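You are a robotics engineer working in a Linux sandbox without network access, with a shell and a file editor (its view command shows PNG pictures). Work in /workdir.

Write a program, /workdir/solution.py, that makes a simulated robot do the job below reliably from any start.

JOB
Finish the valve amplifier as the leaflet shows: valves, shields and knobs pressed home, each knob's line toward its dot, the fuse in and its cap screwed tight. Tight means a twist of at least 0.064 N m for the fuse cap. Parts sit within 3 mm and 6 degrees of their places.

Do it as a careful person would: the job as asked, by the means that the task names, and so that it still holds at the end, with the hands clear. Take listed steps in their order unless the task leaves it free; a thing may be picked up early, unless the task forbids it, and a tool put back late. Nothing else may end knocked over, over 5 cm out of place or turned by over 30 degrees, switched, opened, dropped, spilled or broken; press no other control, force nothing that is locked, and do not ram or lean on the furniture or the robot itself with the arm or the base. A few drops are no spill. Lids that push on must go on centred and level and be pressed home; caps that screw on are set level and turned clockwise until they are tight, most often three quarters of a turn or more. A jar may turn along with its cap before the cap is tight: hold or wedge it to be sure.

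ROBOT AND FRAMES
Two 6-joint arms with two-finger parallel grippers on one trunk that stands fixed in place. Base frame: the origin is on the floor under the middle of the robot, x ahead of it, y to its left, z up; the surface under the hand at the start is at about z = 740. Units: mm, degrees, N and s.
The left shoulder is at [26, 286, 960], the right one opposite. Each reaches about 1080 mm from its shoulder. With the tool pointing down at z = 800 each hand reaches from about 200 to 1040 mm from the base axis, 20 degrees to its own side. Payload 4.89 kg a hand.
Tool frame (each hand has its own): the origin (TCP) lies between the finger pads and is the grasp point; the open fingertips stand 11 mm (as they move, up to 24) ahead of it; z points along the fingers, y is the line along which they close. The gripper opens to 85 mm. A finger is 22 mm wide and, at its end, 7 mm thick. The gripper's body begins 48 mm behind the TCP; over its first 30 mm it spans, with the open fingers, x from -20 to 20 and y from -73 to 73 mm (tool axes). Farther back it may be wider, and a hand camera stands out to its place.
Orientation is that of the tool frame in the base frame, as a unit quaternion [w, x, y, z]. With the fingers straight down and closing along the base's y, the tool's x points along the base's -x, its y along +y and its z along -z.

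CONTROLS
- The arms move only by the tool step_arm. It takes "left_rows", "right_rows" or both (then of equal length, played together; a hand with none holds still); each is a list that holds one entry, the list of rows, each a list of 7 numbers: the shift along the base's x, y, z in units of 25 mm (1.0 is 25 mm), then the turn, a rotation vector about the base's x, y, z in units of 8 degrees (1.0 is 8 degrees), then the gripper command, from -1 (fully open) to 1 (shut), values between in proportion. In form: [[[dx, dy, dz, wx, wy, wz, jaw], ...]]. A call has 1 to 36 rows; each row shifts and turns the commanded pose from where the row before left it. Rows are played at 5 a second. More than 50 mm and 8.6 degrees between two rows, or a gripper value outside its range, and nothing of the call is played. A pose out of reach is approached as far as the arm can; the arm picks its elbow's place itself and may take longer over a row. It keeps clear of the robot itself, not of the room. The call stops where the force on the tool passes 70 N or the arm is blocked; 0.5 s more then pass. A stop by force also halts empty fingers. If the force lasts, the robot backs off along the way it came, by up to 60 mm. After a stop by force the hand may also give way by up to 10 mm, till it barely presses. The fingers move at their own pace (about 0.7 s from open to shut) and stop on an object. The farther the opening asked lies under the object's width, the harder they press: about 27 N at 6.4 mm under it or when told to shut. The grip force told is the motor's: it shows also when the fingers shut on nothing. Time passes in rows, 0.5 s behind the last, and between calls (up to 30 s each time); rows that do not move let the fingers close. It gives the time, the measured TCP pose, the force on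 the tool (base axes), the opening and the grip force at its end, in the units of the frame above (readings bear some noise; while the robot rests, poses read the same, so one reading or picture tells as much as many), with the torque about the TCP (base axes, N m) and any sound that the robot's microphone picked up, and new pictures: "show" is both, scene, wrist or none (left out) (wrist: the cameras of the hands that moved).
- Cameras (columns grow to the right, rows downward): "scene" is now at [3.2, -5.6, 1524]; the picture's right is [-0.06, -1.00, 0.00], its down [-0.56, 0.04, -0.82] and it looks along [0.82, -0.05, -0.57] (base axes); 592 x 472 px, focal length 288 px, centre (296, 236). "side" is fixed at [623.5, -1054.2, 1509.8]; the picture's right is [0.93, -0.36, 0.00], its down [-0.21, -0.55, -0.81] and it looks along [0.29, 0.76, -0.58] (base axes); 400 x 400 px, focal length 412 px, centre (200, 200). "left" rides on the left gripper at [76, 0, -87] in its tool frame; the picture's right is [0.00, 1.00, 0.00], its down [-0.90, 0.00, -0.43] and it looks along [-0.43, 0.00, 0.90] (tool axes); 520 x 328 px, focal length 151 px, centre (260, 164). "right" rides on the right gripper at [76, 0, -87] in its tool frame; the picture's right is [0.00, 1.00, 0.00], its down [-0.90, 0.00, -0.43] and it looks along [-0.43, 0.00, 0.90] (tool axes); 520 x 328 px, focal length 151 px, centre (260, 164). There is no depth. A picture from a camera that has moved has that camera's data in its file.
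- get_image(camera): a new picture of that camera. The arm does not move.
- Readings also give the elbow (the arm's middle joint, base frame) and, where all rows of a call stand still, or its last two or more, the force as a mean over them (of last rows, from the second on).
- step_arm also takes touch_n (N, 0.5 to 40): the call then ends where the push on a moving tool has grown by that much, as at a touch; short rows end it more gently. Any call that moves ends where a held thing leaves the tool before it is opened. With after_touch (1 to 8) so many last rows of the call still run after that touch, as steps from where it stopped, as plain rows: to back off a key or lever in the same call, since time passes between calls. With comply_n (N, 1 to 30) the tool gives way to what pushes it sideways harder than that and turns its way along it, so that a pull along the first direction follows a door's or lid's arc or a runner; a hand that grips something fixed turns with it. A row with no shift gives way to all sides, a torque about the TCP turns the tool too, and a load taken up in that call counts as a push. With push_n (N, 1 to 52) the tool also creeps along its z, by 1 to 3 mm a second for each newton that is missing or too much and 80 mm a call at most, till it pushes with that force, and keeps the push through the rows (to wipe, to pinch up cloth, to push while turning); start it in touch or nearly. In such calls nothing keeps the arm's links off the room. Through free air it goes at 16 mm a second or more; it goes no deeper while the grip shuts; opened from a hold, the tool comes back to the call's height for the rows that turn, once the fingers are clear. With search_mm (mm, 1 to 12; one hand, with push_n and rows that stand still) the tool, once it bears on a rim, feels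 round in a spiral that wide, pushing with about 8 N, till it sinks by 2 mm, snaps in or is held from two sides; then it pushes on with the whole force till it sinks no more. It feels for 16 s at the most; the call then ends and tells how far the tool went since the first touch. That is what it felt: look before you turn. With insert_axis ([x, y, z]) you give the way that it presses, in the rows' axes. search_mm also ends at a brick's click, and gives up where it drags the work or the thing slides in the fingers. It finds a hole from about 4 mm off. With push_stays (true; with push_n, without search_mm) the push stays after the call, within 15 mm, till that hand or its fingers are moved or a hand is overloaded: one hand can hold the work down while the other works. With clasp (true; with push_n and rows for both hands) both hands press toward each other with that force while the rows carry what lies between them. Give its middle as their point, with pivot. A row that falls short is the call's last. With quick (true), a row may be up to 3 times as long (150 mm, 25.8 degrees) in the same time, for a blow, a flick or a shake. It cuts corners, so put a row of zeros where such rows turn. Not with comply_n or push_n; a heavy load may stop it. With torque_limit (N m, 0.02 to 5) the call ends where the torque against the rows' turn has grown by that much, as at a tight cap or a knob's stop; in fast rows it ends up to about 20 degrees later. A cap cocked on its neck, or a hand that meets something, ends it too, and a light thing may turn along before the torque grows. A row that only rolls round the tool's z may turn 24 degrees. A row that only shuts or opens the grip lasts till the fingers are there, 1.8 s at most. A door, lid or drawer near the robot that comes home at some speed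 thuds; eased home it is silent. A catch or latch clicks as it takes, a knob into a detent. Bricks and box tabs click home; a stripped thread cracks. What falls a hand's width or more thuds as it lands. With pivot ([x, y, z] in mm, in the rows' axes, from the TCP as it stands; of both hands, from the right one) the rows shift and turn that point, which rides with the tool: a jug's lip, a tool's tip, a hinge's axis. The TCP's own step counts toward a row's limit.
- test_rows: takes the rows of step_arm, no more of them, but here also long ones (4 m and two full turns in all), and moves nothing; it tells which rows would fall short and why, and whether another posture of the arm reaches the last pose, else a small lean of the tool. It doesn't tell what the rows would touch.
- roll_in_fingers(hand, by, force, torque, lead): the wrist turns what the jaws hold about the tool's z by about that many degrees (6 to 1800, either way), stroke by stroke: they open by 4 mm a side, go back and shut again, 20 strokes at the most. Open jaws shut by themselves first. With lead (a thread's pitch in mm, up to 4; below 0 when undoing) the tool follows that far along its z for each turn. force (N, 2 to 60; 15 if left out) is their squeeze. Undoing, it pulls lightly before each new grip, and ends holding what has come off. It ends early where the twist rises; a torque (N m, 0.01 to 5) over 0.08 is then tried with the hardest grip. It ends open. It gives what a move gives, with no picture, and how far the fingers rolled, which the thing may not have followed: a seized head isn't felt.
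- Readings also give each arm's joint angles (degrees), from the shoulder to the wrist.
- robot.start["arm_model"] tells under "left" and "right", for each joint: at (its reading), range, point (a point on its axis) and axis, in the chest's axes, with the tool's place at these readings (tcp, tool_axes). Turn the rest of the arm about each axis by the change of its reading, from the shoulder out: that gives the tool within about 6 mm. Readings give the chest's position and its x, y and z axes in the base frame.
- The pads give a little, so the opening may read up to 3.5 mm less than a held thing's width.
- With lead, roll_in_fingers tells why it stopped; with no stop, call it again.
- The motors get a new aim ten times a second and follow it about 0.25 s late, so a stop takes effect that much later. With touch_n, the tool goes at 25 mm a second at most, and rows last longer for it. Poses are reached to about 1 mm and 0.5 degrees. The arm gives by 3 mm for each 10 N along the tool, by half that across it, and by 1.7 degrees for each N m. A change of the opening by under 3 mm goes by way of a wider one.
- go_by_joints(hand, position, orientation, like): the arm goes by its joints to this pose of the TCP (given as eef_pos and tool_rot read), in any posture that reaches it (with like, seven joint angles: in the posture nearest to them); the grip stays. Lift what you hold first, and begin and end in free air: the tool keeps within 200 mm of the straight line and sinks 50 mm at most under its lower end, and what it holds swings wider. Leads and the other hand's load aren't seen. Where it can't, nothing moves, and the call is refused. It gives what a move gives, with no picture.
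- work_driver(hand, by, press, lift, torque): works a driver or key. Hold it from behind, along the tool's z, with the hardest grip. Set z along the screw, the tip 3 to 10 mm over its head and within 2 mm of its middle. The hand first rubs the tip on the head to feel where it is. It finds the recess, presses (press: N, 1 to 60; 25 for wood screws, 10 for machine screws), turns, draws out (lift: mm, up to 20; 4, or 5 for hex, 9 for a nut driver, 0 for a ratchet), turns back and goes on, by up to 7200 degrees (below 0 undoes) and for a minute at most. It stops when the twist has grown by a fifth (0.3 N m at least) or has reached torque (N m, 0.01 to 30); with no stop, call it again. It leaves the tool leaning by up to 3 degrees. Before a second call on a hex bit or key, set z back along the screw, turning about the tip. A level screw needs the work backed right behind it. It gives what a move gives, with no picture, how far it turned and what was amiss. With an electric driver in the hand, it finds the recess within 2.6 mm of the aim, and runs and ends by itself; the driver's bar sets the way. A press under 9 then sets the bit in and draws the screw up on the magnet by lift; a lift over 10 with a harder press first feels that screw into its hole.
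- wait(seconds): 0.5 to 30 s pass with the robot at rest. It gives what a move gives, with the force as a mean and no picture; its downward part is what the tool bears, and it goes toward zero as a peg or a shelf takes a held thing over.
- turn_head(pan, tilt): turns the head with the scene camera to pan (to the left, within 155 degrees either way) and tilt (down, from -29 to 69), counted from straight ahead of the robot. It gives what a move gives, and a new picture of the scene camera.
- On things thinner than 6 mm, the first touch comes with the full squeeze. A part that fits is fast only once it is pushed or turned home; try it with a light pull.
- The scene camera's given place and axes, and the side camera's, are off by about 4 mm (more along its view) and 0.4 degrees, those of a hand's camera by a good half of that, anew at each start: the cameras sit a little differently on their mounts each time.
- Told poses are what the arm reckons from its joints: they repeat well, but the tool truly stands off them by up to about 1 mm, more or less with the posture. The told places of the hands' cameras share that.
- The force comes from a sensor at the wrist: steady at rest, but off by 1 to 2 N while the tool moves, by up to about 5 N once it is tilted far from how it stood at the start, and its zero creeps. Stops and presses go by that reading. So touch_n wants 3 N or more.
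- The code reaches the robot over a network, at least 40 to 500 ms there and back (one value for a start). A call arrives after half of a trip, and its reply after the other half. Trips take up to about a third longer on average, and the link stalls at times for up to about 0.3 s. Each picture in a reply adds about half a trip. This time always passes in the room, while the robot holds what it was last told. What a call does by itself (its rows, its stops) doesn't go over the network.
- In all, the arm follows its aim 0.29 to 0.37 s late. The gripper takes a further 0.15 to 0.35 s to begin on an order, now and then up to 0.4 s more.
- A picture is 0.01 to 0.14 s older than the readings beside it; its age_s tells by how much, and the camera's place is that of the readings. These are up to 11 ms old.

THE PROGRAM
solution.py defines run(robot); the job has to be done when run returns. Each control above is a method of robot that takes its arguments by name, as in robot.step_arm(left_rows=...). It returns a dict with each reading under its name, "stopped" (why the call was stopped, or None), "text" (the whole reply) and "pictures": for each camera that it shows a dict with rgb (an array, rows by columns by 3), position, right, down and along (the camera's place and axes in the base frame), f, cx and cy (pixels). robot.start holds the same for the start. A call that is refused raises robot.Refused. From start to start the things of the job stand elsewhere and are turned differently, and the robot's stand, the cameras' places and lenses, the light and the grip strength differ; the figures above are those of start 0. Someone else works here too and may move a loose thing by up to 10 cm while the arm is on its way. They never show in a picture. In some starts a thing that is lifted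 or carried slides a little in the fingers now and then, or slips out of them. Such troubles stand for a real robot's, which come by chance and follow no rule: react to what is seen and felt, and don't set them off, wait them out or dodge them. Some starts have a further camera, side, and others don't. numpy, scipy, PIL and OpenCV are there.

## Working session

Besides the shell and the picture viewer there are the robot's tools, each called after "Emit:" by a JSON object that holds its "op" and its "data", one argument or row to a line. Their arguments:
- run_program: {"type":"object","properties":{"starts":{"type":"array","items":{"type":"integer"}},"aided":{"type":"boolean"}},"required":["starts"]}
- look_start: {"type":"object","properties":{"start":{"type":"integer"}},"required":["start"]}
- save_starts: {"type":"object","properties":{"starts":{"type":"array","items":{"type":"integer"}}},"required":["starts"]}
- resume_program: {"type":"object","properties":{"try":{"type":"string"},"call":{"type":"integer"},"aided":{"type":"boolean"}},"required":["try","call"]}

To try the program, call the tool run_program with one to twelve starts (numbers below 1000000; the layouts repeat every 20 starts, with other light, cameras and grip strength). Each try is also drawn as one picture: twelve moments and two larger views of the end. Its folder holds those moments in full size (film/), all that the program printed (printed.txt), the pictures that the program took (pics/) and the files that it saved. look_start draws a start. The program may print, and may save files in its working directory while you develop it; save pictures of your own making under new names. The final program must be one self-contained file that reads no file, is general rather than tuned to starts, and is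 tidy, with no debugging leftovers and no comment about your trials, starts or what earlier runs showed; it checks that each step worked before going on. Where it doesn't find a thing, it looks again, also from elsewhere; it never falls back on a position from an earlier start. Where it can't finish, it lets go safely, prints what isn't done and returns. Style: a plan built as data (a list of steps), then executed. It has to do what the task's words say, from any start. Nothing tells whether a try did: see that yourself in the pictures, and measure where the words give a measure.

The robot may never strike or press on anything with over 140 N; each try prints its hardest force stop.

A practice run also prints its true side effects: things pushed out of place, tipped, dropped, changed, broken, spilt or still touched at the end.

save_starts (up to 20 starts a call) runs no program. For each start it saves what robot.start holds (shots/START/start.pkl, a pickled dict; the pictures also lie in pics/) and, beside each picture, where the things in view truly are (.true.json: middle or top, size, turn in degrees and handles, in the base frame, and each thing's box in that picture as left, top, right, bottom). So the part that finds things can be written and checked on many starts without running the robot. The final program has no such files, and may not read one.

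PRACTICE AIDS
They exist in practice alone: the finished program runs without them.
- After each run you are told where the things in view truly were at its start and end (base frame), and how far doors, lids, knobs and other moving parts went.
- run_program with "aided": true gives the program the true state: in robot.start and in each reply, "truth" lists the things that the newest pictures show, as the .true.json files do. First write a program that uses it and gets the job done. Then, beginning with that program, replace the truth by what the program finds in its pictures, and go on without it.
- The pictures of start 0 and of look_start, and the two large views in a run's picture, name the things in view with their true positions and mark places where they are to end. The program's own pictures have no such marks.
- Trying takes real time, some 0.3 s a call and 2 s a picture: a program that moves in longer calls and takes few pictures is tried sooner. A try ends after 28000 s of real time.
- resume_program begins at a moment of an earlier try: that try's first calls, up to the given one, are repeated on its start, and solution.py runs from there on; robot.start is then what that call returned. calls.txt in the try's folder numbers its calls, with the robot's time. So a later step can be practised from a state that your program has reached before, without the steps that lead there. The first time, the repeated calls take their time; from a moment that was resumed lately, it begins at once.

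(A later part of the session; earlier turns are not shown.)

```bash
cd /workdir; cat src/60_grips.py src/70_setup.py
```

```text
# ------------------------------------------------------------------------------ choosing grips

SPINS = range(0, 360, 15)


class Move(NamedTuple):
    """One carry: the tool's pose in the part's frame, and where the part goes."""
    cost: float
    arm: Arm
    part: Part
    grip: Pose
    goal: Pose
    seat: Seat = None


def spun(degrees):
    return level((0, 0, 0), degrees)


def hold(kind, pitch, tip, bite):
    """The tool's pose in a part's frame, leaning by pitch from its axis. The fingers come down to
    height tip and, from the side, reach past the axis by bite."""
    sine, cosine = abs(np.sin(np.radians(pitch))), np.cos(np.radians(pitch))
    depth = min(12, (kind.length - tip) / 2) if abs(pitch) <= 30 else (bite - 11 * abs(cosine)) / sine
    R = turn(Y * pitch) @ DOWN
    return Pose(Z * (tip + 11 * sine + depth * cosine) + R[:, 2] * (depth - fingertip(kind.width)), R)


def holds(kind, pitches, anywhere=False):
    """Firm holds at these pitches, with the camera on either side, and how awkward each is. Those
    near an end, or with the fingertips alone, are for tight places."""
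    found, bite = [], max(kind.width / 2 - 3, 1.5)
    for pitch in sorted({sign * pitch for pitch in pitches for sign in (1, -1)}):
        tips = kind.tips if abs(pitch) <= 30 else kind.waists
        tips += tuple(share * kind.length for share in (0.3, 0.66, 0.2, 0.12) if anywhere)
        for (rank, tip), shallow in itertools.product(enumerate(tips), range(1 + (anywhere and bite > 8))):
            grip = hold(kind, pitch, tip, 5 if shallow else bite)
            x, _, z = grip.local(np.outer(np.arange(kind.length), Z)).T
            if ((abs(x) < 11) & (z < fingertip(kind.width))).sum() >= min(7, kind.width // 2):
                found.append((grip, abs(pitch) / 12 + 0.4 * rank + 8 * shallow))
    return found


def hover_over(part, pose):
    """The tool pose straight over a grip at which the fingers are clear of the part."""
    tips = pose.at(Z * fingertip(part.kind.width))[2] - 11 * abs(pose.R[2, 0])
    return pose.shifted(Z * max(part.summit + 18 - tips, 25))


class Scene:
    """The bench without one part, for trying grips on that part where it is or where it might go."""

    def __init__(self, bench, part, seat=None):
        self.kind, self.floors, self.obstacles = part.kind, bench.floors(), bench.obstacles(part, seat)

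    def stance(self, arm, where, grip):
        """How awkward it is to come straight down to a grip on the part at a pose (inf if it can't be
        done), and how far the fingers open for it."""
        pose, part = where @ grip, Part(self.kind, where)
        hover = hover_over(part, pose)
        if pose.axis[2] > -0.45 or pose.p[1] * arm.side < -300:
            return np.inf, None
        postures = [arm.posture(pose), arm.posture(hover)]
        if None in postures or min(posture[1] for posture in postures) < 4:
            return np.inf, None
        roll, spare = postures[1][:2]
        cost = (roll / 110) ** 2 + (roll / 150) ** 8 + 20 / (spare + 10) + max(-pose.p[1] * arm.side, 0) / 250
        for slack, extra in ((12, 0), (7, 4), (4, 9)):
            opening = round(2 * self.kind.radius + slack)
            shape = arm.shape(pose, opening)
            gap = clearance(shape, self.obstacles)
            if gap > 2.5 and min(clearance(shape, self.floors), clearance(shape, part.solid) + 1) > 1.5:
                rises = np.linspace(0, hover.p[2] - pose.p[2], 5)[1:]
                gap = min(gap, clearance(np.vstack([shape + (0, 0, rise, 0) for rise in rises]), self.obstacles))
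                if gap > 2.5:
                    return cost + extra + 24 / min(gap, 20), opening
        return np.inf, None

    def costs(self, arm, where, grip):
        """The cost for each workable spin of a grip round the part's axis. On a part that doesn't
        stand on an end the fingers close about level."""
        extras = dict.fromkeys(SPINS, 0) if abs(where.axis[2]) > 0.97 else {
            side + lean: abs(lean) / 4 for side in (0, 180) for lean in (0, -8, 8, -16, 16, -21, 21)}
        costs = {spin: extra + self.stance(arm, where @ spun(spin), grip)[0] for spin, extra in extras.items()}
        return {spin: cost for spin, cost in costs.items() if cost < np.inf}


def cheapest(moves):
    return min(filter(None, moves), key=lambda move: move.cost, default=None)


def transfer(bench, arms, part, goals, grips, seat=None):
    """The best single carry of a part to the first workable one of some poses; None if there is none."""
    here, there, moves = Scene(bench, part), Scene(bench, part, seat), []
    picks = [(arm, grip, awkward, costs) for arm in arms for grip, awkward in grips
             if (costs := here.costs(arm, part.pose, grip))]
    for goal in goals if picks else ():
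        for arm, grip, awkward, costs in picks:
            places = there.costs(arm, goal, grip)
            pairs = ([(spin, spin) for spin in costs if spin in places] if seat and seat.kind is KNOB
                     else itertools.product(costs, places))
            moves += [Move(awkward + costs[pick] + places[place] + part.failures * 3 - part.trust * 4, arm, part,
                           spun(pick) @ grip, goal @ spun(place - pick), seat) for pick, place in pairs]
        if moves:
            return cheapest(moves)
    return None


def seating(bench, arms, part, seat):
    """The best carry of an upright part to its seat, with the tool as little tilted as will do."""
    best = None
    for pitch in (0, 15, 30)[:{CAP: 1, FUSE: 2}.get(part.kind, 3) * part.upright]:
        best = cheapest([best, transfer(bench, arms, part, [bench.seat_pose(seat)], holds(part.kind, [pitch]), seat)])
        if best and best.cost + part.trust * 4 - part.failures * 3 < 8:
            break
    return best


def free_spots(bench, part, count=6):
    """Flat, open places on the mat or just in front of it, the handiest first."""
    solids, spots = bench.obstacles(part), []
    for point in bench.mat.at(ground_grid((-370, -250), (371, 100), 30, 0).reshape(-1, 3)):
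        floors = {bench.floor_z(point + offset) for offset in ring(0, 0, 0, 35, 8)[:, :3]}
        point[2] = max(floors)
        room = gaps(point + Z * 5, solids).min()
        if len(floors) == 1 and room > 45:
            spots.append((norm(point[:2] - (600, part.middle[1] / 3)) - 3 * min(room, 110), point))
    chosen = []
    for _, point in sorted(spots, key=lambda spot: spot[0]):
        if len(chosen) < count and all(norm(point - other) > 70 for other in chosen):
            chosen.append(point)
    return chosen


def laid(kind, spot, direction):
    """The pose of a part that lies on a spot."""
    along, radii = kind.rests
    axis = turn(Z * direction) @ unit(np.array([along[1] - along[0], 0, radii[1] - radii[0]]))
    middle = spot + Z * radii.mean()
    return lying(middle - axis * kind.length / 2, middle + axis * kind.length / 2)


def standing_up(bench, arms, part, spots):
    """The best carry that stands a part on a free spot."""
    for pitches in ([0, 15, 30], [45, 60]) if part.tilt < 50 else ([45, 52, 60],):
        if move := transfer(bench, arms, part, [level(spot) for spot in spots], holds(part.kind, pitches)):
            return move
    return None


def laying_down(bench, arms, part, spots):
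    """The best carry that lays a part on a free spot, in a direction from which it can be stood up."""
    def handy(pose):
        rest = replace(bench, parts=[other for other in bench.parts if other is not part])
        return standing_up(rest, arms, Part(part.kind, pose), spots[:2])

    poses = (laid(part.kind, spot, direction) for spot in spots[:3] for direction in (0, 180, 90, -90))
    return transfer(bench, arms, part, filter(handy, poses), holds(part.kind, (45, 60, 75, 90, 105, 120, 130), anywhere=True))


def to_free_spot(bench, arms, part):
    spots = free_spots(bench, part)
    return standing_up(bench, arms, part, spots) or laying_down(bench, arms, part, spots)


def unblocking(bench, arms, part, seat):
    """A carry of the nearest loose part that keeps the hand from another part, or from its seat."""
    others = sorted((other for other in bench.loose() if other is not part),
                    key=lambda other: gaps([part.middle, bench.seat_pose(seat).p], other.solid).min())
    for count, other in enumerate(others[:6], 1):
        cleared = replace(bench, parts=[p for p in bench.parts if p not in others[:count]])
        if seating(cleared, arms, part, seat) or (not part.upright and to_free_spot(cleared, arms, part)):
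            return to_free_spot(bench, arms, other)
    return None


def next_move(bench, arms, seat):
    """The next carry toward filling a seat: straight there, else to a free spot, else of a part in the way."""
    parts = sorted(bench.loose(seat.kind), key=lambda part: part.failures - part.trust)
    if not parts:
        raise Trouble(f"no {seat.kind.name} was found")
    strays = [part for part in bench.loose() if gaps(bench.seat_pose(seat).at(Z * 20), part.solid)[0] < 25]
    move = None if strays else cheapest(seating(bench, arms, part, seat) for part in parts)
    move = move or cheapest(to_free_spot(bench, arms, part) for part in strays or parts)
    for part in parts:
        move = move or unblocking(bench, arms, part, seat)
    if move is None:
        raise Trouble(f"no {seat.kind.name} can be gripped")
    return move


def rescue(bench, arms):
    """A carry that takes a part away from where the fitted ones would hem it in; None if there is no such part."""
    for part in bench.loose():
        before = SEATS[:max(i for i, seat in enumerate(SEATS) if seat.kind is part.kind)]
        later = replace(bench, parts=[part] + [Part(seat.kind, bench.seat_pose(seat), seat) for seat in before])
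        if norm(part.middle - bench.chassis.p) < 280:
            then = to_free_spot(later, arms, part)
            now = to_free_spot(replace(bench, parts=[part]), arms, part)
            if now and (then is None or then.cost > now.cost + 4) and (move := to_free_spot(bench, arms, part)):
                return move
    return None


def top_grip(bench, arms, part, twists=(0,)):
    """The best arm and grip for turning a fitted part through these twists."""
    scene = Scene(bench, part, part.seat)
    move = cheapest(Move(awkward + max(scene.stance(arm, part.pose @ spun(spin + twist), grip)[0] for twist in twists),
                         arm, part, spun(spin) @ grip, part.pose)
                    for arm in arms for grip, awkward in holds(part.kind, [0]) for spin in SPINS)
    if move.cost == np.inf:
        raise Trouble(f"there is no room to grip the {part.seat.name}")
    return move


# --------------------------------------------------------------------------- getting to know the bench


def find_rack(mat, views):
    yaws = mat.yaw + np.arange(-90, 90, 5)
    return match_look(views, RACK_LOOK, mat.p[2] + RACK_HEIGHT, yaws, mat.p[:2] - 560, mat.p[:2] + 560)[0]


class Workplace:
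    """Both arms and what is known of the bench: moving about and looking."""

    def __init__(self, robot):
        self.robot = robot
        self.arms = [Arm(robot, "left"), Arm(robot, "right")]
        self.bench = None
        self.scan_offsets = itertools.cycle([(0, 0, 285), (-85, 90, 255), (60, -90, 255), (-130, -120, 300)])

    def move_both(self, paths, look=True):
        """Moves both arms at once, and takes a picture with each if asked."""
        length = max(map(len, paths)) + 1
        paths = [(path or [arm.pose]) for arm, path in zip(self.arms, paths)]
        paths = [path + path[-1:] * (length - len(path)) for path in paths]
        for first in range(0, length, 36):
            rows = {f"{arm.name}_rows": [arm.rows(path[first:first + 36])] for arm, path in zip(self.arms, paths)}
            reply = self.robot.step_arm(**rows, show="wrist" if look and first + 36 >= length else "none")
            for arm, path in zip(self.arms, paths):
                arm.reply = reply
                arm.pose = arm.measured() if reply["stopped"] else path[first:first + 36][-1]
            if reply["stopped"]:
                raise Trouble(f"the arms didn't get through ({reply['stopped']})")
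        return [View(reply["pictures"][arm.name], arm) for arm in self.arms
                if arm.name in reply["pictures"]] if look else []

    def park(self, arm):
        goal = Pose(np.array([440.0, 550.0 * arm.side, 1080.0]), DOWN)
        if norm(arm.pose.p - goal.p) > 5:
            arm.move(route(self.bench, arm, goal))

    def go(self, arm, goal, look=False):
        """Takes one arm to a pose, with the other one out of its way."""
        other = self.arms[arm is self.arms[0]]
        if min((pose.p[1] - other.pose.p[1]) * arm.side for pose in (arm.pose, goal)) < 430:
            self.park(other)
        return arm.move(route(self.bench, arm, goal), look)

    def look(self, arm, goal, z):
        """Goes to a pose, takes a picture and marks the parts in it, which are at about height z."""
        view = self.go(arm, goal, look=True)
        view.marks = detect(view, z)
        return view

    def find_bench(self):
        """Finds the chassis and the rack from high up. The mat and the leaflet lie behind the chassis."""
        self.move_both([between(arm.pose, Pose(np.r_[arm.pose.p[:2], 1100], DOWN)) for arm in self.arms], False)
        views = []
        for stations in (((620, 190), (790, 190)), ((800, 450), (520, 450), (500, 190))):
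            for x, y in stations:
                views += self.move_both([between(arm.pose, Pose(np.array([x, y * arm.side, 1100.0]), DOWN))
                                         for arm in self.arms])
            chassis, score = match_look(views, PLATE_LOOK, TABLE_Z + MAT_HEIGHT + PLATE_HEIGHT, range(0, 360, 5))
            if score > 0.6:
                break
        else:
            raise Trouble("the chassis wasn't found")
        chassis, _ = fit_edges(views, PLATE_EDGES, chassis)
        mat = chassis @ level((0, 30, -PLATE_HEIGHT))
        self.bench = Bench(chassis, mat, mat @ level((0, 178, -MAT_HEIGHT)), find_rack(mat, views))

    def calibrate(self, arm):
        """Measures how the camera sits on the hand, from turned and leaning views of the plate."""
        bench, views = self.bench, []
        for yaw, lean, aside in ((-80, 0 * X, 0), (0, 24 * X, 50), (0, -20 * Y, 0), (0, -24 * X, -50), (80, 0 * X, 0)):
            target = bench.chassis.at((0, -50, 0)) + Y * (40 * arm.side + aside)
            pose = viewpoint(bench, arm, target + turn(lean) @ Z * 195, yaws=[yaw], leans=[lean])
            if pose:
                views.append(self.go(arm, pose, look=True))
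        chassis, share = fit_edges(views, PLATE_EDGES, bench.chassis, (12, 8, 5, 3, 2, 1.5), mount_of=arm)
        if share < 0.75:
            arm.mount = np.zeros(6)
            raise Trouble(f"the {arm.name} camera couldn't be calibrated")
        bench.chassis = chassis

    def scan(self):
        """Pictures of the whole bench, taken by both hands side by side, from other places each time."""
        bench, views = self.bench, []
        middle = bench.mat.p + next(self.scan_offsets)
        for arm in self.arms:
            self.go(arm, viewpoint(bench, arm, middle + (-215, 280 * arm.side - 180, 0), yaws=[0]) or arm.pose)
            arm.opening = FULL_OPENING
        for row, x in enumerate((-215, -45, 125)):
            for y in (-180, 0, 180)[::-1 if row % 2 else 1]:
                goals = [viewpoint(bench, arm, middle + (x, y + 280 * arm.side, 0), yaws=[0]) for arm in self.arms]
                views += self.move_both([route(bench, arm, goal) if goal else [arm.pose]
                                         for arm, goal in zip(self.arms, goals)])
        for view in views:
            view.marks = detect(view, bench.mat.p[2] + 25)
        return views

    def refit_chassis(self, views, reaches=(4, 2.5, 1.5)):
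        """Measures the chassis' place anew if the views show it well. Returns how well they did."""
        bench = self.bench
        pose, share = fit_edges(views, PLATE_EDGES, bench.chassis, reaches, solids=bench.obstacles()[2:])
        if share > 0.65:
            bench.place_chassis(pose)
        return share

    def refit_bench(self, views):
        bench = self.bench
        if self.refit_chassis(views) < 0.4:
            found, score = match_look(views, PLATE_LOOK, bench.chassis.p[2], range(0, 360, 5))
            if score > 0.5:
                bench.place_chassis(found)
                self.refit_chassis(views, (8, 5, 3, 2, 1.5))
        bench.rack = find_rack(bench.mat, views)
        for name, edges, offsets in (("mat", MAT_EDGES, [0]), ("rack", RACK_EDGES, [0]),
                                     ("leaflet", LEAFLET_EDGES, range(-50, 51, 10))):
            pose, share = max((fit_edges(views, edges, getattr(bench, name) @ level(X * by), (6, 3, 1.5))
                               for by in offsets), key=lambda fit: fit[1])
            if share > 0.3:
                setattr(bench, name, pose)

    def survey(self):
        """Finds everything on the bench; looks again from elsewhere while parts are missing."""
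        bench, views = self.bench, []
        for _ in range(2):
            views += self.scan()
            self.refit_bench(views)
            update_parts(bench, views)
            if all(sum(part.kind is kind for part in bench.parts) >= kind.count for kind in KINDS):
                break
        for part in bench.loose():
            if part in bench.parts and (not part.upright or part.trust < 0.4):
                self.inspect(self.arms[int(part.middle[1] < 0)], part)

    def views_of(self, arm, part, z, offsets):
        """Pictures of a part with the camera at height z and at these level offsets from it."""
        views = []
        for offset in sorted(offsets, key=lambda offset: offset @ (part.middle - arm.pose.p)):
            pose = viewpoint(self.bench, arm, np.r_[part.middle[:2], z] + offset, part)
            if pose:
                views.append(self.look(arm, pose, part.middle[2]))
        if not views:
            raise Trouble(f"the {part.kind.name} can't be looked at")
        return views

    def inspect(self, arm, part):
        """Measures a loose part and its neighbours anew: from over the tallest things, and then, if it
        doesn't stand, closely and from both ends."""
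        views = self.views_of(arm, part, CROSSING_Z + 117, (-55 * Y, 55 * Y))
        update_parts(self.bench, views, part)
        if part in self.bench.parts and not part.upright:
            along = unit(part.pose.axis * (1, 1, 0)) * (60 + part.kind.length / 3)
            views += self.views_of(arm, part, part.summit + 135, (-along, 0 * X, along))
            update_parts(self.bench, views, part)
        return views
```

```bash
cd /workdir; cat src/80_work.py src/90_plan.py dev_log.py dev_main.py
```

```text
# -------------------------------------------------------------------------------- doing the work


class Fitter(Workplace):
    """Handles the parts."""

    def open_for(self, arm, part, grip):
        """The opening with which the fingers pass the part and all around it."""
        return Scene(self.bench, part, part.seat).stance(arm, part.pose, grip)[1]

    def close_on(self, arm, part, grip):
        """From over a part, comes down and shuts the fingers. If they don't get it, opens and goes back up."""
        pose, opening = part.pose @ grip, arm.opening
        arm.move(between(arm.pose, hover_over(part, pose)))
        if arm.lower_to(pose) < 3:
            arm.set_opening(0)
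            if arm.holds(part.kind):
                return True
            arm.set_opening(opening)
        arm.rise_to(hover_over(part, pose).p[2])
        part.failures += 1
        return False

    def pick_up(self, move, views):
        """Takes a part, unless a last look shows that it isn't where the views had it."""
        arm, part = move.arm, move.part
        arm.opening, before = self.open_for(arm, part, move.grip), replace(part)
        view = self.look(arm, hover_over(part, part.pose @ move.grip), part.middle[2])
        if evidence(part, [view]) < 0.08 * sightings(self.bench, part, [view]) and part.failures < 2:
            part.failures += 1
            return False
        update_parts(self.bench, views + [view], part)
        if part not in self.bench.parts or part.upright != before.upright or norm(part.ends - before.ends) > 12:
            return False
        if self.open_for(arm, part, move.grip) is None or abs(roll_between(before.pose, part.pose)) > 25:
            part.pose = before.pose
        if not self.close_on(arm, part, move.grip):
            return False
        arm.load = Load(part, part.pose.inverse() @ arm.pose)
        arm.rise_to(hover_over(part, arm.pose).p[2])
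        return True

    def let_go(self, arm, pose, seat=None):
        """Opens the fingers on the part, which is now at a pose, and rises clear of it. Returns a picture."""
        (part, grip), arm.load = arm.load, None
        part.pose, part.seat, part.failures = pose, seat, 0
        arm.set_opening(self.open_for(arm, part, grip) or 2 * part.kind.radius + 5)
        if not part.upright:
            part.pose = lying(*part.ends)
        elif part.kind is not KNOB:
            part.pose = level(pose.p)
        view = arm.rise_to(hover_over(part, arm.pose).p[2], look=True)
        view.marks = detect(view, part.middle[2])
        return view

    def set_down(self, arm, goal):
        place = goal @ arm.load.grip
        self.go(arm, place.shifted(Z * 28))
        arm.lower_to(place.shifted(-Z * 7), slow=14)
        self.let_go(arm, goal)

    def put_away(self, arm):
        """Sets a held part down on a free spot, standing if the grip allows it."""
        part, grip = arm.load
        scene, spots = Scene(self.bench, part), free_spots(self.bench, part)
        for goal in [*map(level, spots), *(laid(part.kind, spot, way) for spot in spots for way in (0, 90, 180, 270))]:
            if costs := scene.costs(arm, goal, grip):
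                return self.set_down(arm, goal @ spun(min(costs, key=costs.get)))
        raise Trouble(f"there is no place to put the {part.kind.name} down")

    def press(self, arm, force, search):
        """Presses straight down, feeling for a hole. Returns whether something snapped home."""
        arm.play([arm.pose] * 5, push_n=force, search_mm=search, insert_axis=[0, 0, -1])
        return arm.heard("snap")

    def insert(self, move):
        """Brings the held part over its seat, feels it in and presses it home."""
        arm, kind, seat = move.arm, move.part.kind, move.seat

        def home():
            return level(self.bench.seat_pose(seat).p, move.goal.yaw)

        def place(height):
            return (home() @ arm.load.grip).shifted(Z * height)

        depth = kind.entry - kind.home
        if self.refit_chassis([self.go(arm, place(depth + 22), look=True)]) < 0.2:
            raise Trouble("the chassis isn't where it was")
        for search in (4, 6, 8):
            arm.move(between(arm.pose, place(depth + 22)))
            arm.lower_to(place(depth + 3), slow=0)
            snapped = self.press(arm, kind.push, search)
            arm.check_load()
            miss = arm.pose.p - place(0).p
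            if snapped or (miss[2] < min(depth / 2, 6) and norm(miss[:2]) < 6):
                break
            arm.rise_to(place(depth + 22).p[2])
        else:
            raise Trouble(f"the {seat.name} doesn't go in")
        view = self.let_go(arm, home(), seat)
        self.confirm(arm, move.part, view)
        if kind.snaps and not snapped:
            self.press_top(move.part)

    def confirm(self, arm, part, view):
        """Checks in the pictures that a part sits in its seat."""
        if evidence(part, [view]) < 0.3:
            views = self.views_of(arm, part, part.summit + 135, (-55 * Y, 55 * Y))
            self.refit_chassis(views)
            if evidence(part, views) < 0.2:
                self.bench.parts.remove(part)
                raise Trouble(f"the {part.seat.name} isn't in its place")

    def press_top(self, part):
        """Presses a fitted part home with the shut fingers, and checks its height."""
        move = top_grip(self.bench, self.arms, part)
        arm, top = move.arm, Pose(part.ends[1] + Z * fingertip(0), (part.pose @ move.grip).R)
        self.go(arm, top.shifted(Z * 30))
        arm.set_opening(0)
        arm.lower_to(top.shifted(-Z * 4), slow=14)
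        arm.play([arm.pose] * 8, push_n=part.kind.push)
        height, snapped = arm.measured().p[2] - top.p[2], arm.heard("snap")
        arm.pose = arm.measured()
        arm.rise_to(top.p[2] + 30)
        if not snapped and abs(height) > 3:
            self.bench.parts.remove(part)
            raise Trouble(f"the {part.seat.name} stands {height:.0f} mm off its height")

    def carry(self, choose):
        """Looks at the part of the next carry and, if the carry is still the best, makes it. Returns
        whether there was one."""
        move, seen = choose(), {}
        while move and move.part not in seen and len(seen) < 5:
            seen[move.part] = self.inspect(move.arm, move.part)
            move = choose()
        if move and move.part in seen and self.pick_up(move, seen[move.part]):
            if move.seat:
                self.insert(move)
            else:
                self.set_down(move.arm, move.goal)
        return move is not None

    def make_room(self):
        for _ in range(6):
            if not self.carry(lambda: rescue(self.bench, self.arms)):
                return

    def fit(self, seat):
        for _ in range(8):
            if not self.bench.fitted(seat):
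                self.carry(lambda: next_move(self.bench, self.arms, seat))
        if not self.bench.fitted(seat):
            raise Trouble(f"the {seat.kind.name} couldn't be picked up")

    def grip_fitted(self, part, twists):
        """Shuts a hand on a fitted part, with room to turn it through these twists."""
        move = top_grip(self.bench, self.arms, part, twists)
        arm = move.arm
        self.go(arm, hover_over(part, part.pose @ move.grip))
        arm.set_opening(self.open_for(arm, part, move.grip))
        self.refit_chassis([arm.move([arm.pose], look=True)])
        if not self.close_on(arm, part, move.grip):
            raise Trouble(f"the {part.seat.name} couldn't be gripped")
        return arm

    def screw_tight(self, seat):
        """Turns the cap clockwise till the twist rises, and checks that it ran down its thread first."""
        cap = self.bench.fitted(seat)
        arm = self.grip_fitted(cap, (-60, -30, 0, 30, 60))
        rolled, tight = 0.0, False
        while not tight and rolled < 2500:
            arm.reply = self.robot.roll_in_fingers(hand=arm.name, by=540, force=15, torque=CAP_TORQUE, lead=CAP_PITCH)
            rolled += abs(arm.reply["fingers rolled"])
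            tight = "torque asked for" in (arm.reply["stopped"] or "")
            if arm.reply["stopped"] and not tight:
                break
        arm.pose, arm.opening = arm.measured(), arm.reading("opening")
        cap.pose = self.bench.chassis @ level((seat.x, seat.y, CAP_TIGHT_FOOT))
        arm.rise_to(hover_over(cap, arm.pose).p[2])
        if not tight or rolled < 270:
            raise Trouble(f"the cap isn't tight after {rolled:.0f} degrees")
        cap.finished = True

    def point_at_dot(self, seat):
        """Turns a knob till the pictures show its line toward its dot."""
        knob = self.bench.fitted(seat)
        arm = min(self.arms, key=lambda arm: norm(arm.pose.p - knob.middle))
        for _ in range(4):
            views = self.views_of(arm, knob, knob.summit + 125, (-30 * Y, 30 * Y))
            self.refit_chassis(views)
            knob.pose = level(knob.pose.p, line_yaw(self.bench, knob, views))
            miss = wrap(self.bench.chassis.yaw - knob.pose.yaw)
            if abs(miss) < 2.5:
                knob.finished = True
                return
            twist = np.clip(miss, -70, 70)
            arm = self.grip_fitted(knob, (0, twist / 2, twist))
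            arm.load = Load(knob, knob.pose.inverse() @ arm.pose)
            turned = knob.pose @ spun(twist)
            arm.move(between(arm.pose, turned @ arm.load.grip, degrees=4))
            self.let_go(arm, turned, seat)
        raise Trouble(f"the {seat.name} is {miss:.0f} degrees off its dot")

    def free_hands(self):
        """Puts down what a hand still holds, and lifts both hands over everything."""
        for arm in self.arms:
            arm.pose = arm.measured()
            if arm.load and arm.load.part.seat is None and arm.holds(arm.load.part.kind):
                arm.rise_to(max(arm.pose.p[2], self.bench.chassis.p[2] + 60))
                self.put_away(arm)
            elif arm.load and arm.load.part.seat is None:
                self.bench.parts.remove(arm.load.part)
            arm.load = None
            arm.set_opening(max(arm.opening, arm.reading("opening") + 6))
            arm.move(between(arm.pose, pulled_in(arm, arm.pose.shifted(Z * max(940 - arm.pose.p[2], 0))), 20))

    def clear_hands(self):
        for arm in sorted(self.arms, key=lambda arm: -arm.pose.p[1] * arm.side):
            self.park(arm)


# ------------------------------------------------------------------------------------ the plan

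ATTEMPTS = 5


class Step(NamedTuple):
    goal: str
    action: Callable
    arguments: tuple = ()


def build_plan(fitter):
    plan = [Step("find the chassis", fitter.find_bench),
            *(Step(f"calibrate the {arm.name} camera", fitter.calibrate, (arm,)) for arm in fitter.arms),
            Step("find the parts", fitter.survey),
            Step("move parts that would get hemmed in", fitter.make_room)]
    for seat in SEATS:
        plan.append(Step(f"fit the {seat.name}", fitter.fit, (seat,)))
        if seat.kind is CAP:
            plan.append(Step("screw the fuse cap tight", fitter.screw_tight, (seat,)))
        if seat.kind is KNOB:
            plan.append(Step(f"turn the {seat.name} to its dot", fitter.point_at_dot, (seat,)))
    return plan + [Step("take the hands clear", fitter.clear_hands)]


def worked(robot, step):
    try:
        step.action(*step.arguments)
        return True
    except (Trouble, robot.Refused) as trouble:
        print(f"Couldn't {step.goal}: {trouble}.")
        return False


def run(robot):
    fitter = Fitter(robot)
    plan = build_plan(fitter)
    let_go, look_again = Step("let go", fitter.free_hands), Step("look again", fitter.survey)
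    for index, step in enumerate(plan):
        for _ in range(ATTEMPTS):
            if worked(robot, step):
                break
            if fitter.bench and worked(robot, let_go) and fitter.bench.parts:
                worked(robot, look_again)
        else:
            if fitter.bench:
                worked(robot, plan[-1])
            print("Not done:", "; ".join(step.goal for step in plan[index:]))
            return
    print("The amplifier is finished.")


import pickle, time as _time, traceback
class Logged:
    """Development only: records pictures, replies and truth."""
    def __init__(s, robot):
        s._r = robot; s.start = robot.start; s.Refused = robot.Refused; s.log = []; s.calls = []; s.n = 0; s.tag = ''; s.t = 0; s.truth = robot.start.get('truth'); s.notes = []; s.f = None
    def note(s, *a): s.notes.append('%d %.0f ' % (s.n, s.t) + ' '.join(str(np.round(x, 1)) if isinstance(x, (np.ndarray, float, np.floating)) else str(x) for x in a))
    def __getattr__(s, name):
        f = getattr(s._r, name)
        def call(**kw):
            r = f(**kw); s.n += 1; s.t = r.get('time', s.t)
            read = {k: v for k, v in r.items() if k not in ('pictures', 'truth', 'text')}
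            extra = [l[:150] for l in r['text'].split('\n') if l and not l.startswith(('left_', 'right_', 'time', 'chest', 'head', 'left joints', 'right joints'))]
            s.calls.append((s.n, name, s.tag, {k: v for k, v in kw.items() if 'rows' not in k}, read, extra))
            if extra: s.note('   ', name, extra)
            for cam, p in (r.get('pictures') or {}).items():
                s.truth = r.get('truth')
                if cam in ('left', 'right'):
                    s.log.append(dict(tag=s.tag, cam=cam, call=s.n, pic=p, truth=r.get('truth'), read=read, state=s.state()))
            return r
        return call
    def state(s):
        f = s.f
        if not f or not f.bench: return None
        b = f.bench; held = {id(a.load.part): (a.name, tuple(a.load.grip)) for a in f.arms if a.load}
        return dict(bench={n: tuple(getattr(b, n)) for n in ('chassis', 'mat', 'rack', 'leaflet')}, mounts={a.name: a.mount.copy() for a in f.arms},
                    parts=[(KINDS.index(p.kind), tuple(p.pose), p.seat and p.seat.name, held.get(id(p)), p.trust) for p in b.parts])
    def save(s, **extra):
        pickle.dump(s.log, open('log.pkl', 'wb')); pickle.dump(dict(extra, calls=s.calls, state=s.state()), open('extra.pkl', 'wb')); open('notes.txt', 'w').write('\n'.join(s.notes) + '\n')
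BYNAME = {k.name: k for k in KINDS}; BYNAME['amplifier fuse'] = FUSE
_run = run
def _err(robot, part):
    c = [t for t in robot.truth or [] if BYNAME.get(t['name']) is part.kind]
    if not c: return 'no truth'
    t = min(c, key=lambda t: norm(t['centre'] - part.middle))
    return 'err %s tilt %.0f/%.0f' % ((part.middle - t['centre']).round(1), part.tilt, t['tilt']) + (' yaw %.1f' % wrap(part.pose.yaw - t['yaw']) if part.kind is KNOB and part.upright else '')
def _wrap(robot, name, before=None, after=None, tag=True):
    f = getattr(Fitter, name)
    def g(self, *a, **k):
        robot.f = self; old = robot.tag
        if tag: robot.tag = name
        if before: robot.note(name, *before(self, *a))
        try:
            r = f(self, *a, **k)
        except Exception as e:
            robot.note(name, 'RAISED', repr(e)); raise
        finally: robot.tag = old
        if after: robot.note(name, '->', *after(self, r, *a))
        return r
    setattr(Fitter, name, g)
def _mv(m): return (m.arm.name, m.part.kind.name, m.part.middle, 'tilt', m.part.tilt, 'pitch', angle_between(-m.grip.axis, Z), 'cost', m.cost, m.seat.name if m.seat else m.goal.p)
def run(robot):
    robot = Logged(robot); t0 = _time.time()
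    _wrap(robot, 'find_bench'); _wrap(robot, 'scan'); _wrap(robot, 'calibrate', after=lambda s, r, a: (a.name, a.mount.round(2), s.bench.chassis.p, s.bench.chassis.yaw))
    _wrap(robot, 'survey', after=lambda s, r: (len(s.bench.parts), [(p.kind.name, p.middle.round().tolist(), round(p.tilt), round(p.trust, 2)) for p in s.bench.loose() if p.trust < .45 or not p.upright], s.bench.leaflet.p))
    _wrap(robot, 'inspect', after=lambda s, r, a, p: (p.kind.name, p in s.bench.parts, 'trust', round(p.trust, 2), _err(robot, p)))
    _wrap(robot, 'pick_up', before=lambda s, m, v: _mv(m), after=lambda s, r, m, v: (r, m.arm.reading('opening')))
    _wrap(robot, 'close_on', before=lambda s, a, p, g: (_err(robot, p), 'open', a.opening), after=lambda s, r, a, p, g: (r, a.reading('opening')), tag=False)
    _wrap(robot, 'set_down'); _wrap(robot, 'insert'); _wrap(robot, 'screw_tight'); _wrap(robot, 'press_top', before=lambda s, p: ()); _wrap(robot, 'free_hands', before=lambda s: ())
    _wrap(robot, 'point_at_dot', after=lambda s, r, seat: (_err(robot, s.bench.fitted(seat)), wrap(s.bench.fitted(seat).pose.yaw - s.bench.chassis.yaw)))
    _wrap(robot, 'press', after=lambda s, r, a, *x: (r, 'foot', s.bench.chassis.local((a.pose @ a.load.grip.inverse()).p)), tag=False)
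    _wrap(robot, 'let_go', after=lambda s, r, *x: ())
    _wrap(robot, 'refit_chassis', after=lambda s, r, *x: ('share', round(r, 2), s.bench.chassis.p, round(s.bench.chassis.yaw, 2)), tag=False)
    if TRUSTING == 2:
        cal = Fitter.calibrate
        def calibrate(self, arm):
            cal(self, arm); top = Pose(self.bench.chassis.at((45, -30, fingertip(0))), DOWN)
            self.go(arm, top.shifted(Z * 60)); arm.set_opening(0); arm.move(between(arm.pose, top.shifted(Z * 12)))
            arm.lower_to(top.shifted(-Z * 6), slow=14); robot.note('TOUCH', arm.name, arm.pose.p[2] - top.p[2], self.bench.chassis.p[2], arm.reading('ft_force'), arm.reading('opening'))
            arm.rise_to(top.p[2] + 70); arm.set_opening(85)
        Fitter.calibrate = calibrate
    if TRUSTING:
        def confirm(self, arm, part, view):
            views = self.views_of(arm, part, part.summit + 135, (-55 * Y, 55 * Y))
            robot.note('confirm', evidence(part, [view]), evidence(part, views), _err(robot, part))
        Fitter.confirm = confirm
    _wrap(robot, 'confirm', before=lambda s, a, p, v: ('evidence', round(evidence(p, [v]), 2), _err(robot, p)))
    try: _run(robot)
    except Exception: robot.note(traceback.format_exc()); print(traceback.format_exc()[-600:])
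    finally:
        robot.save(); print('t %.0f calls %d pics %d real %.0f' % (robot.t, robot.n, len(robot.log), _time.time() - t0))
```

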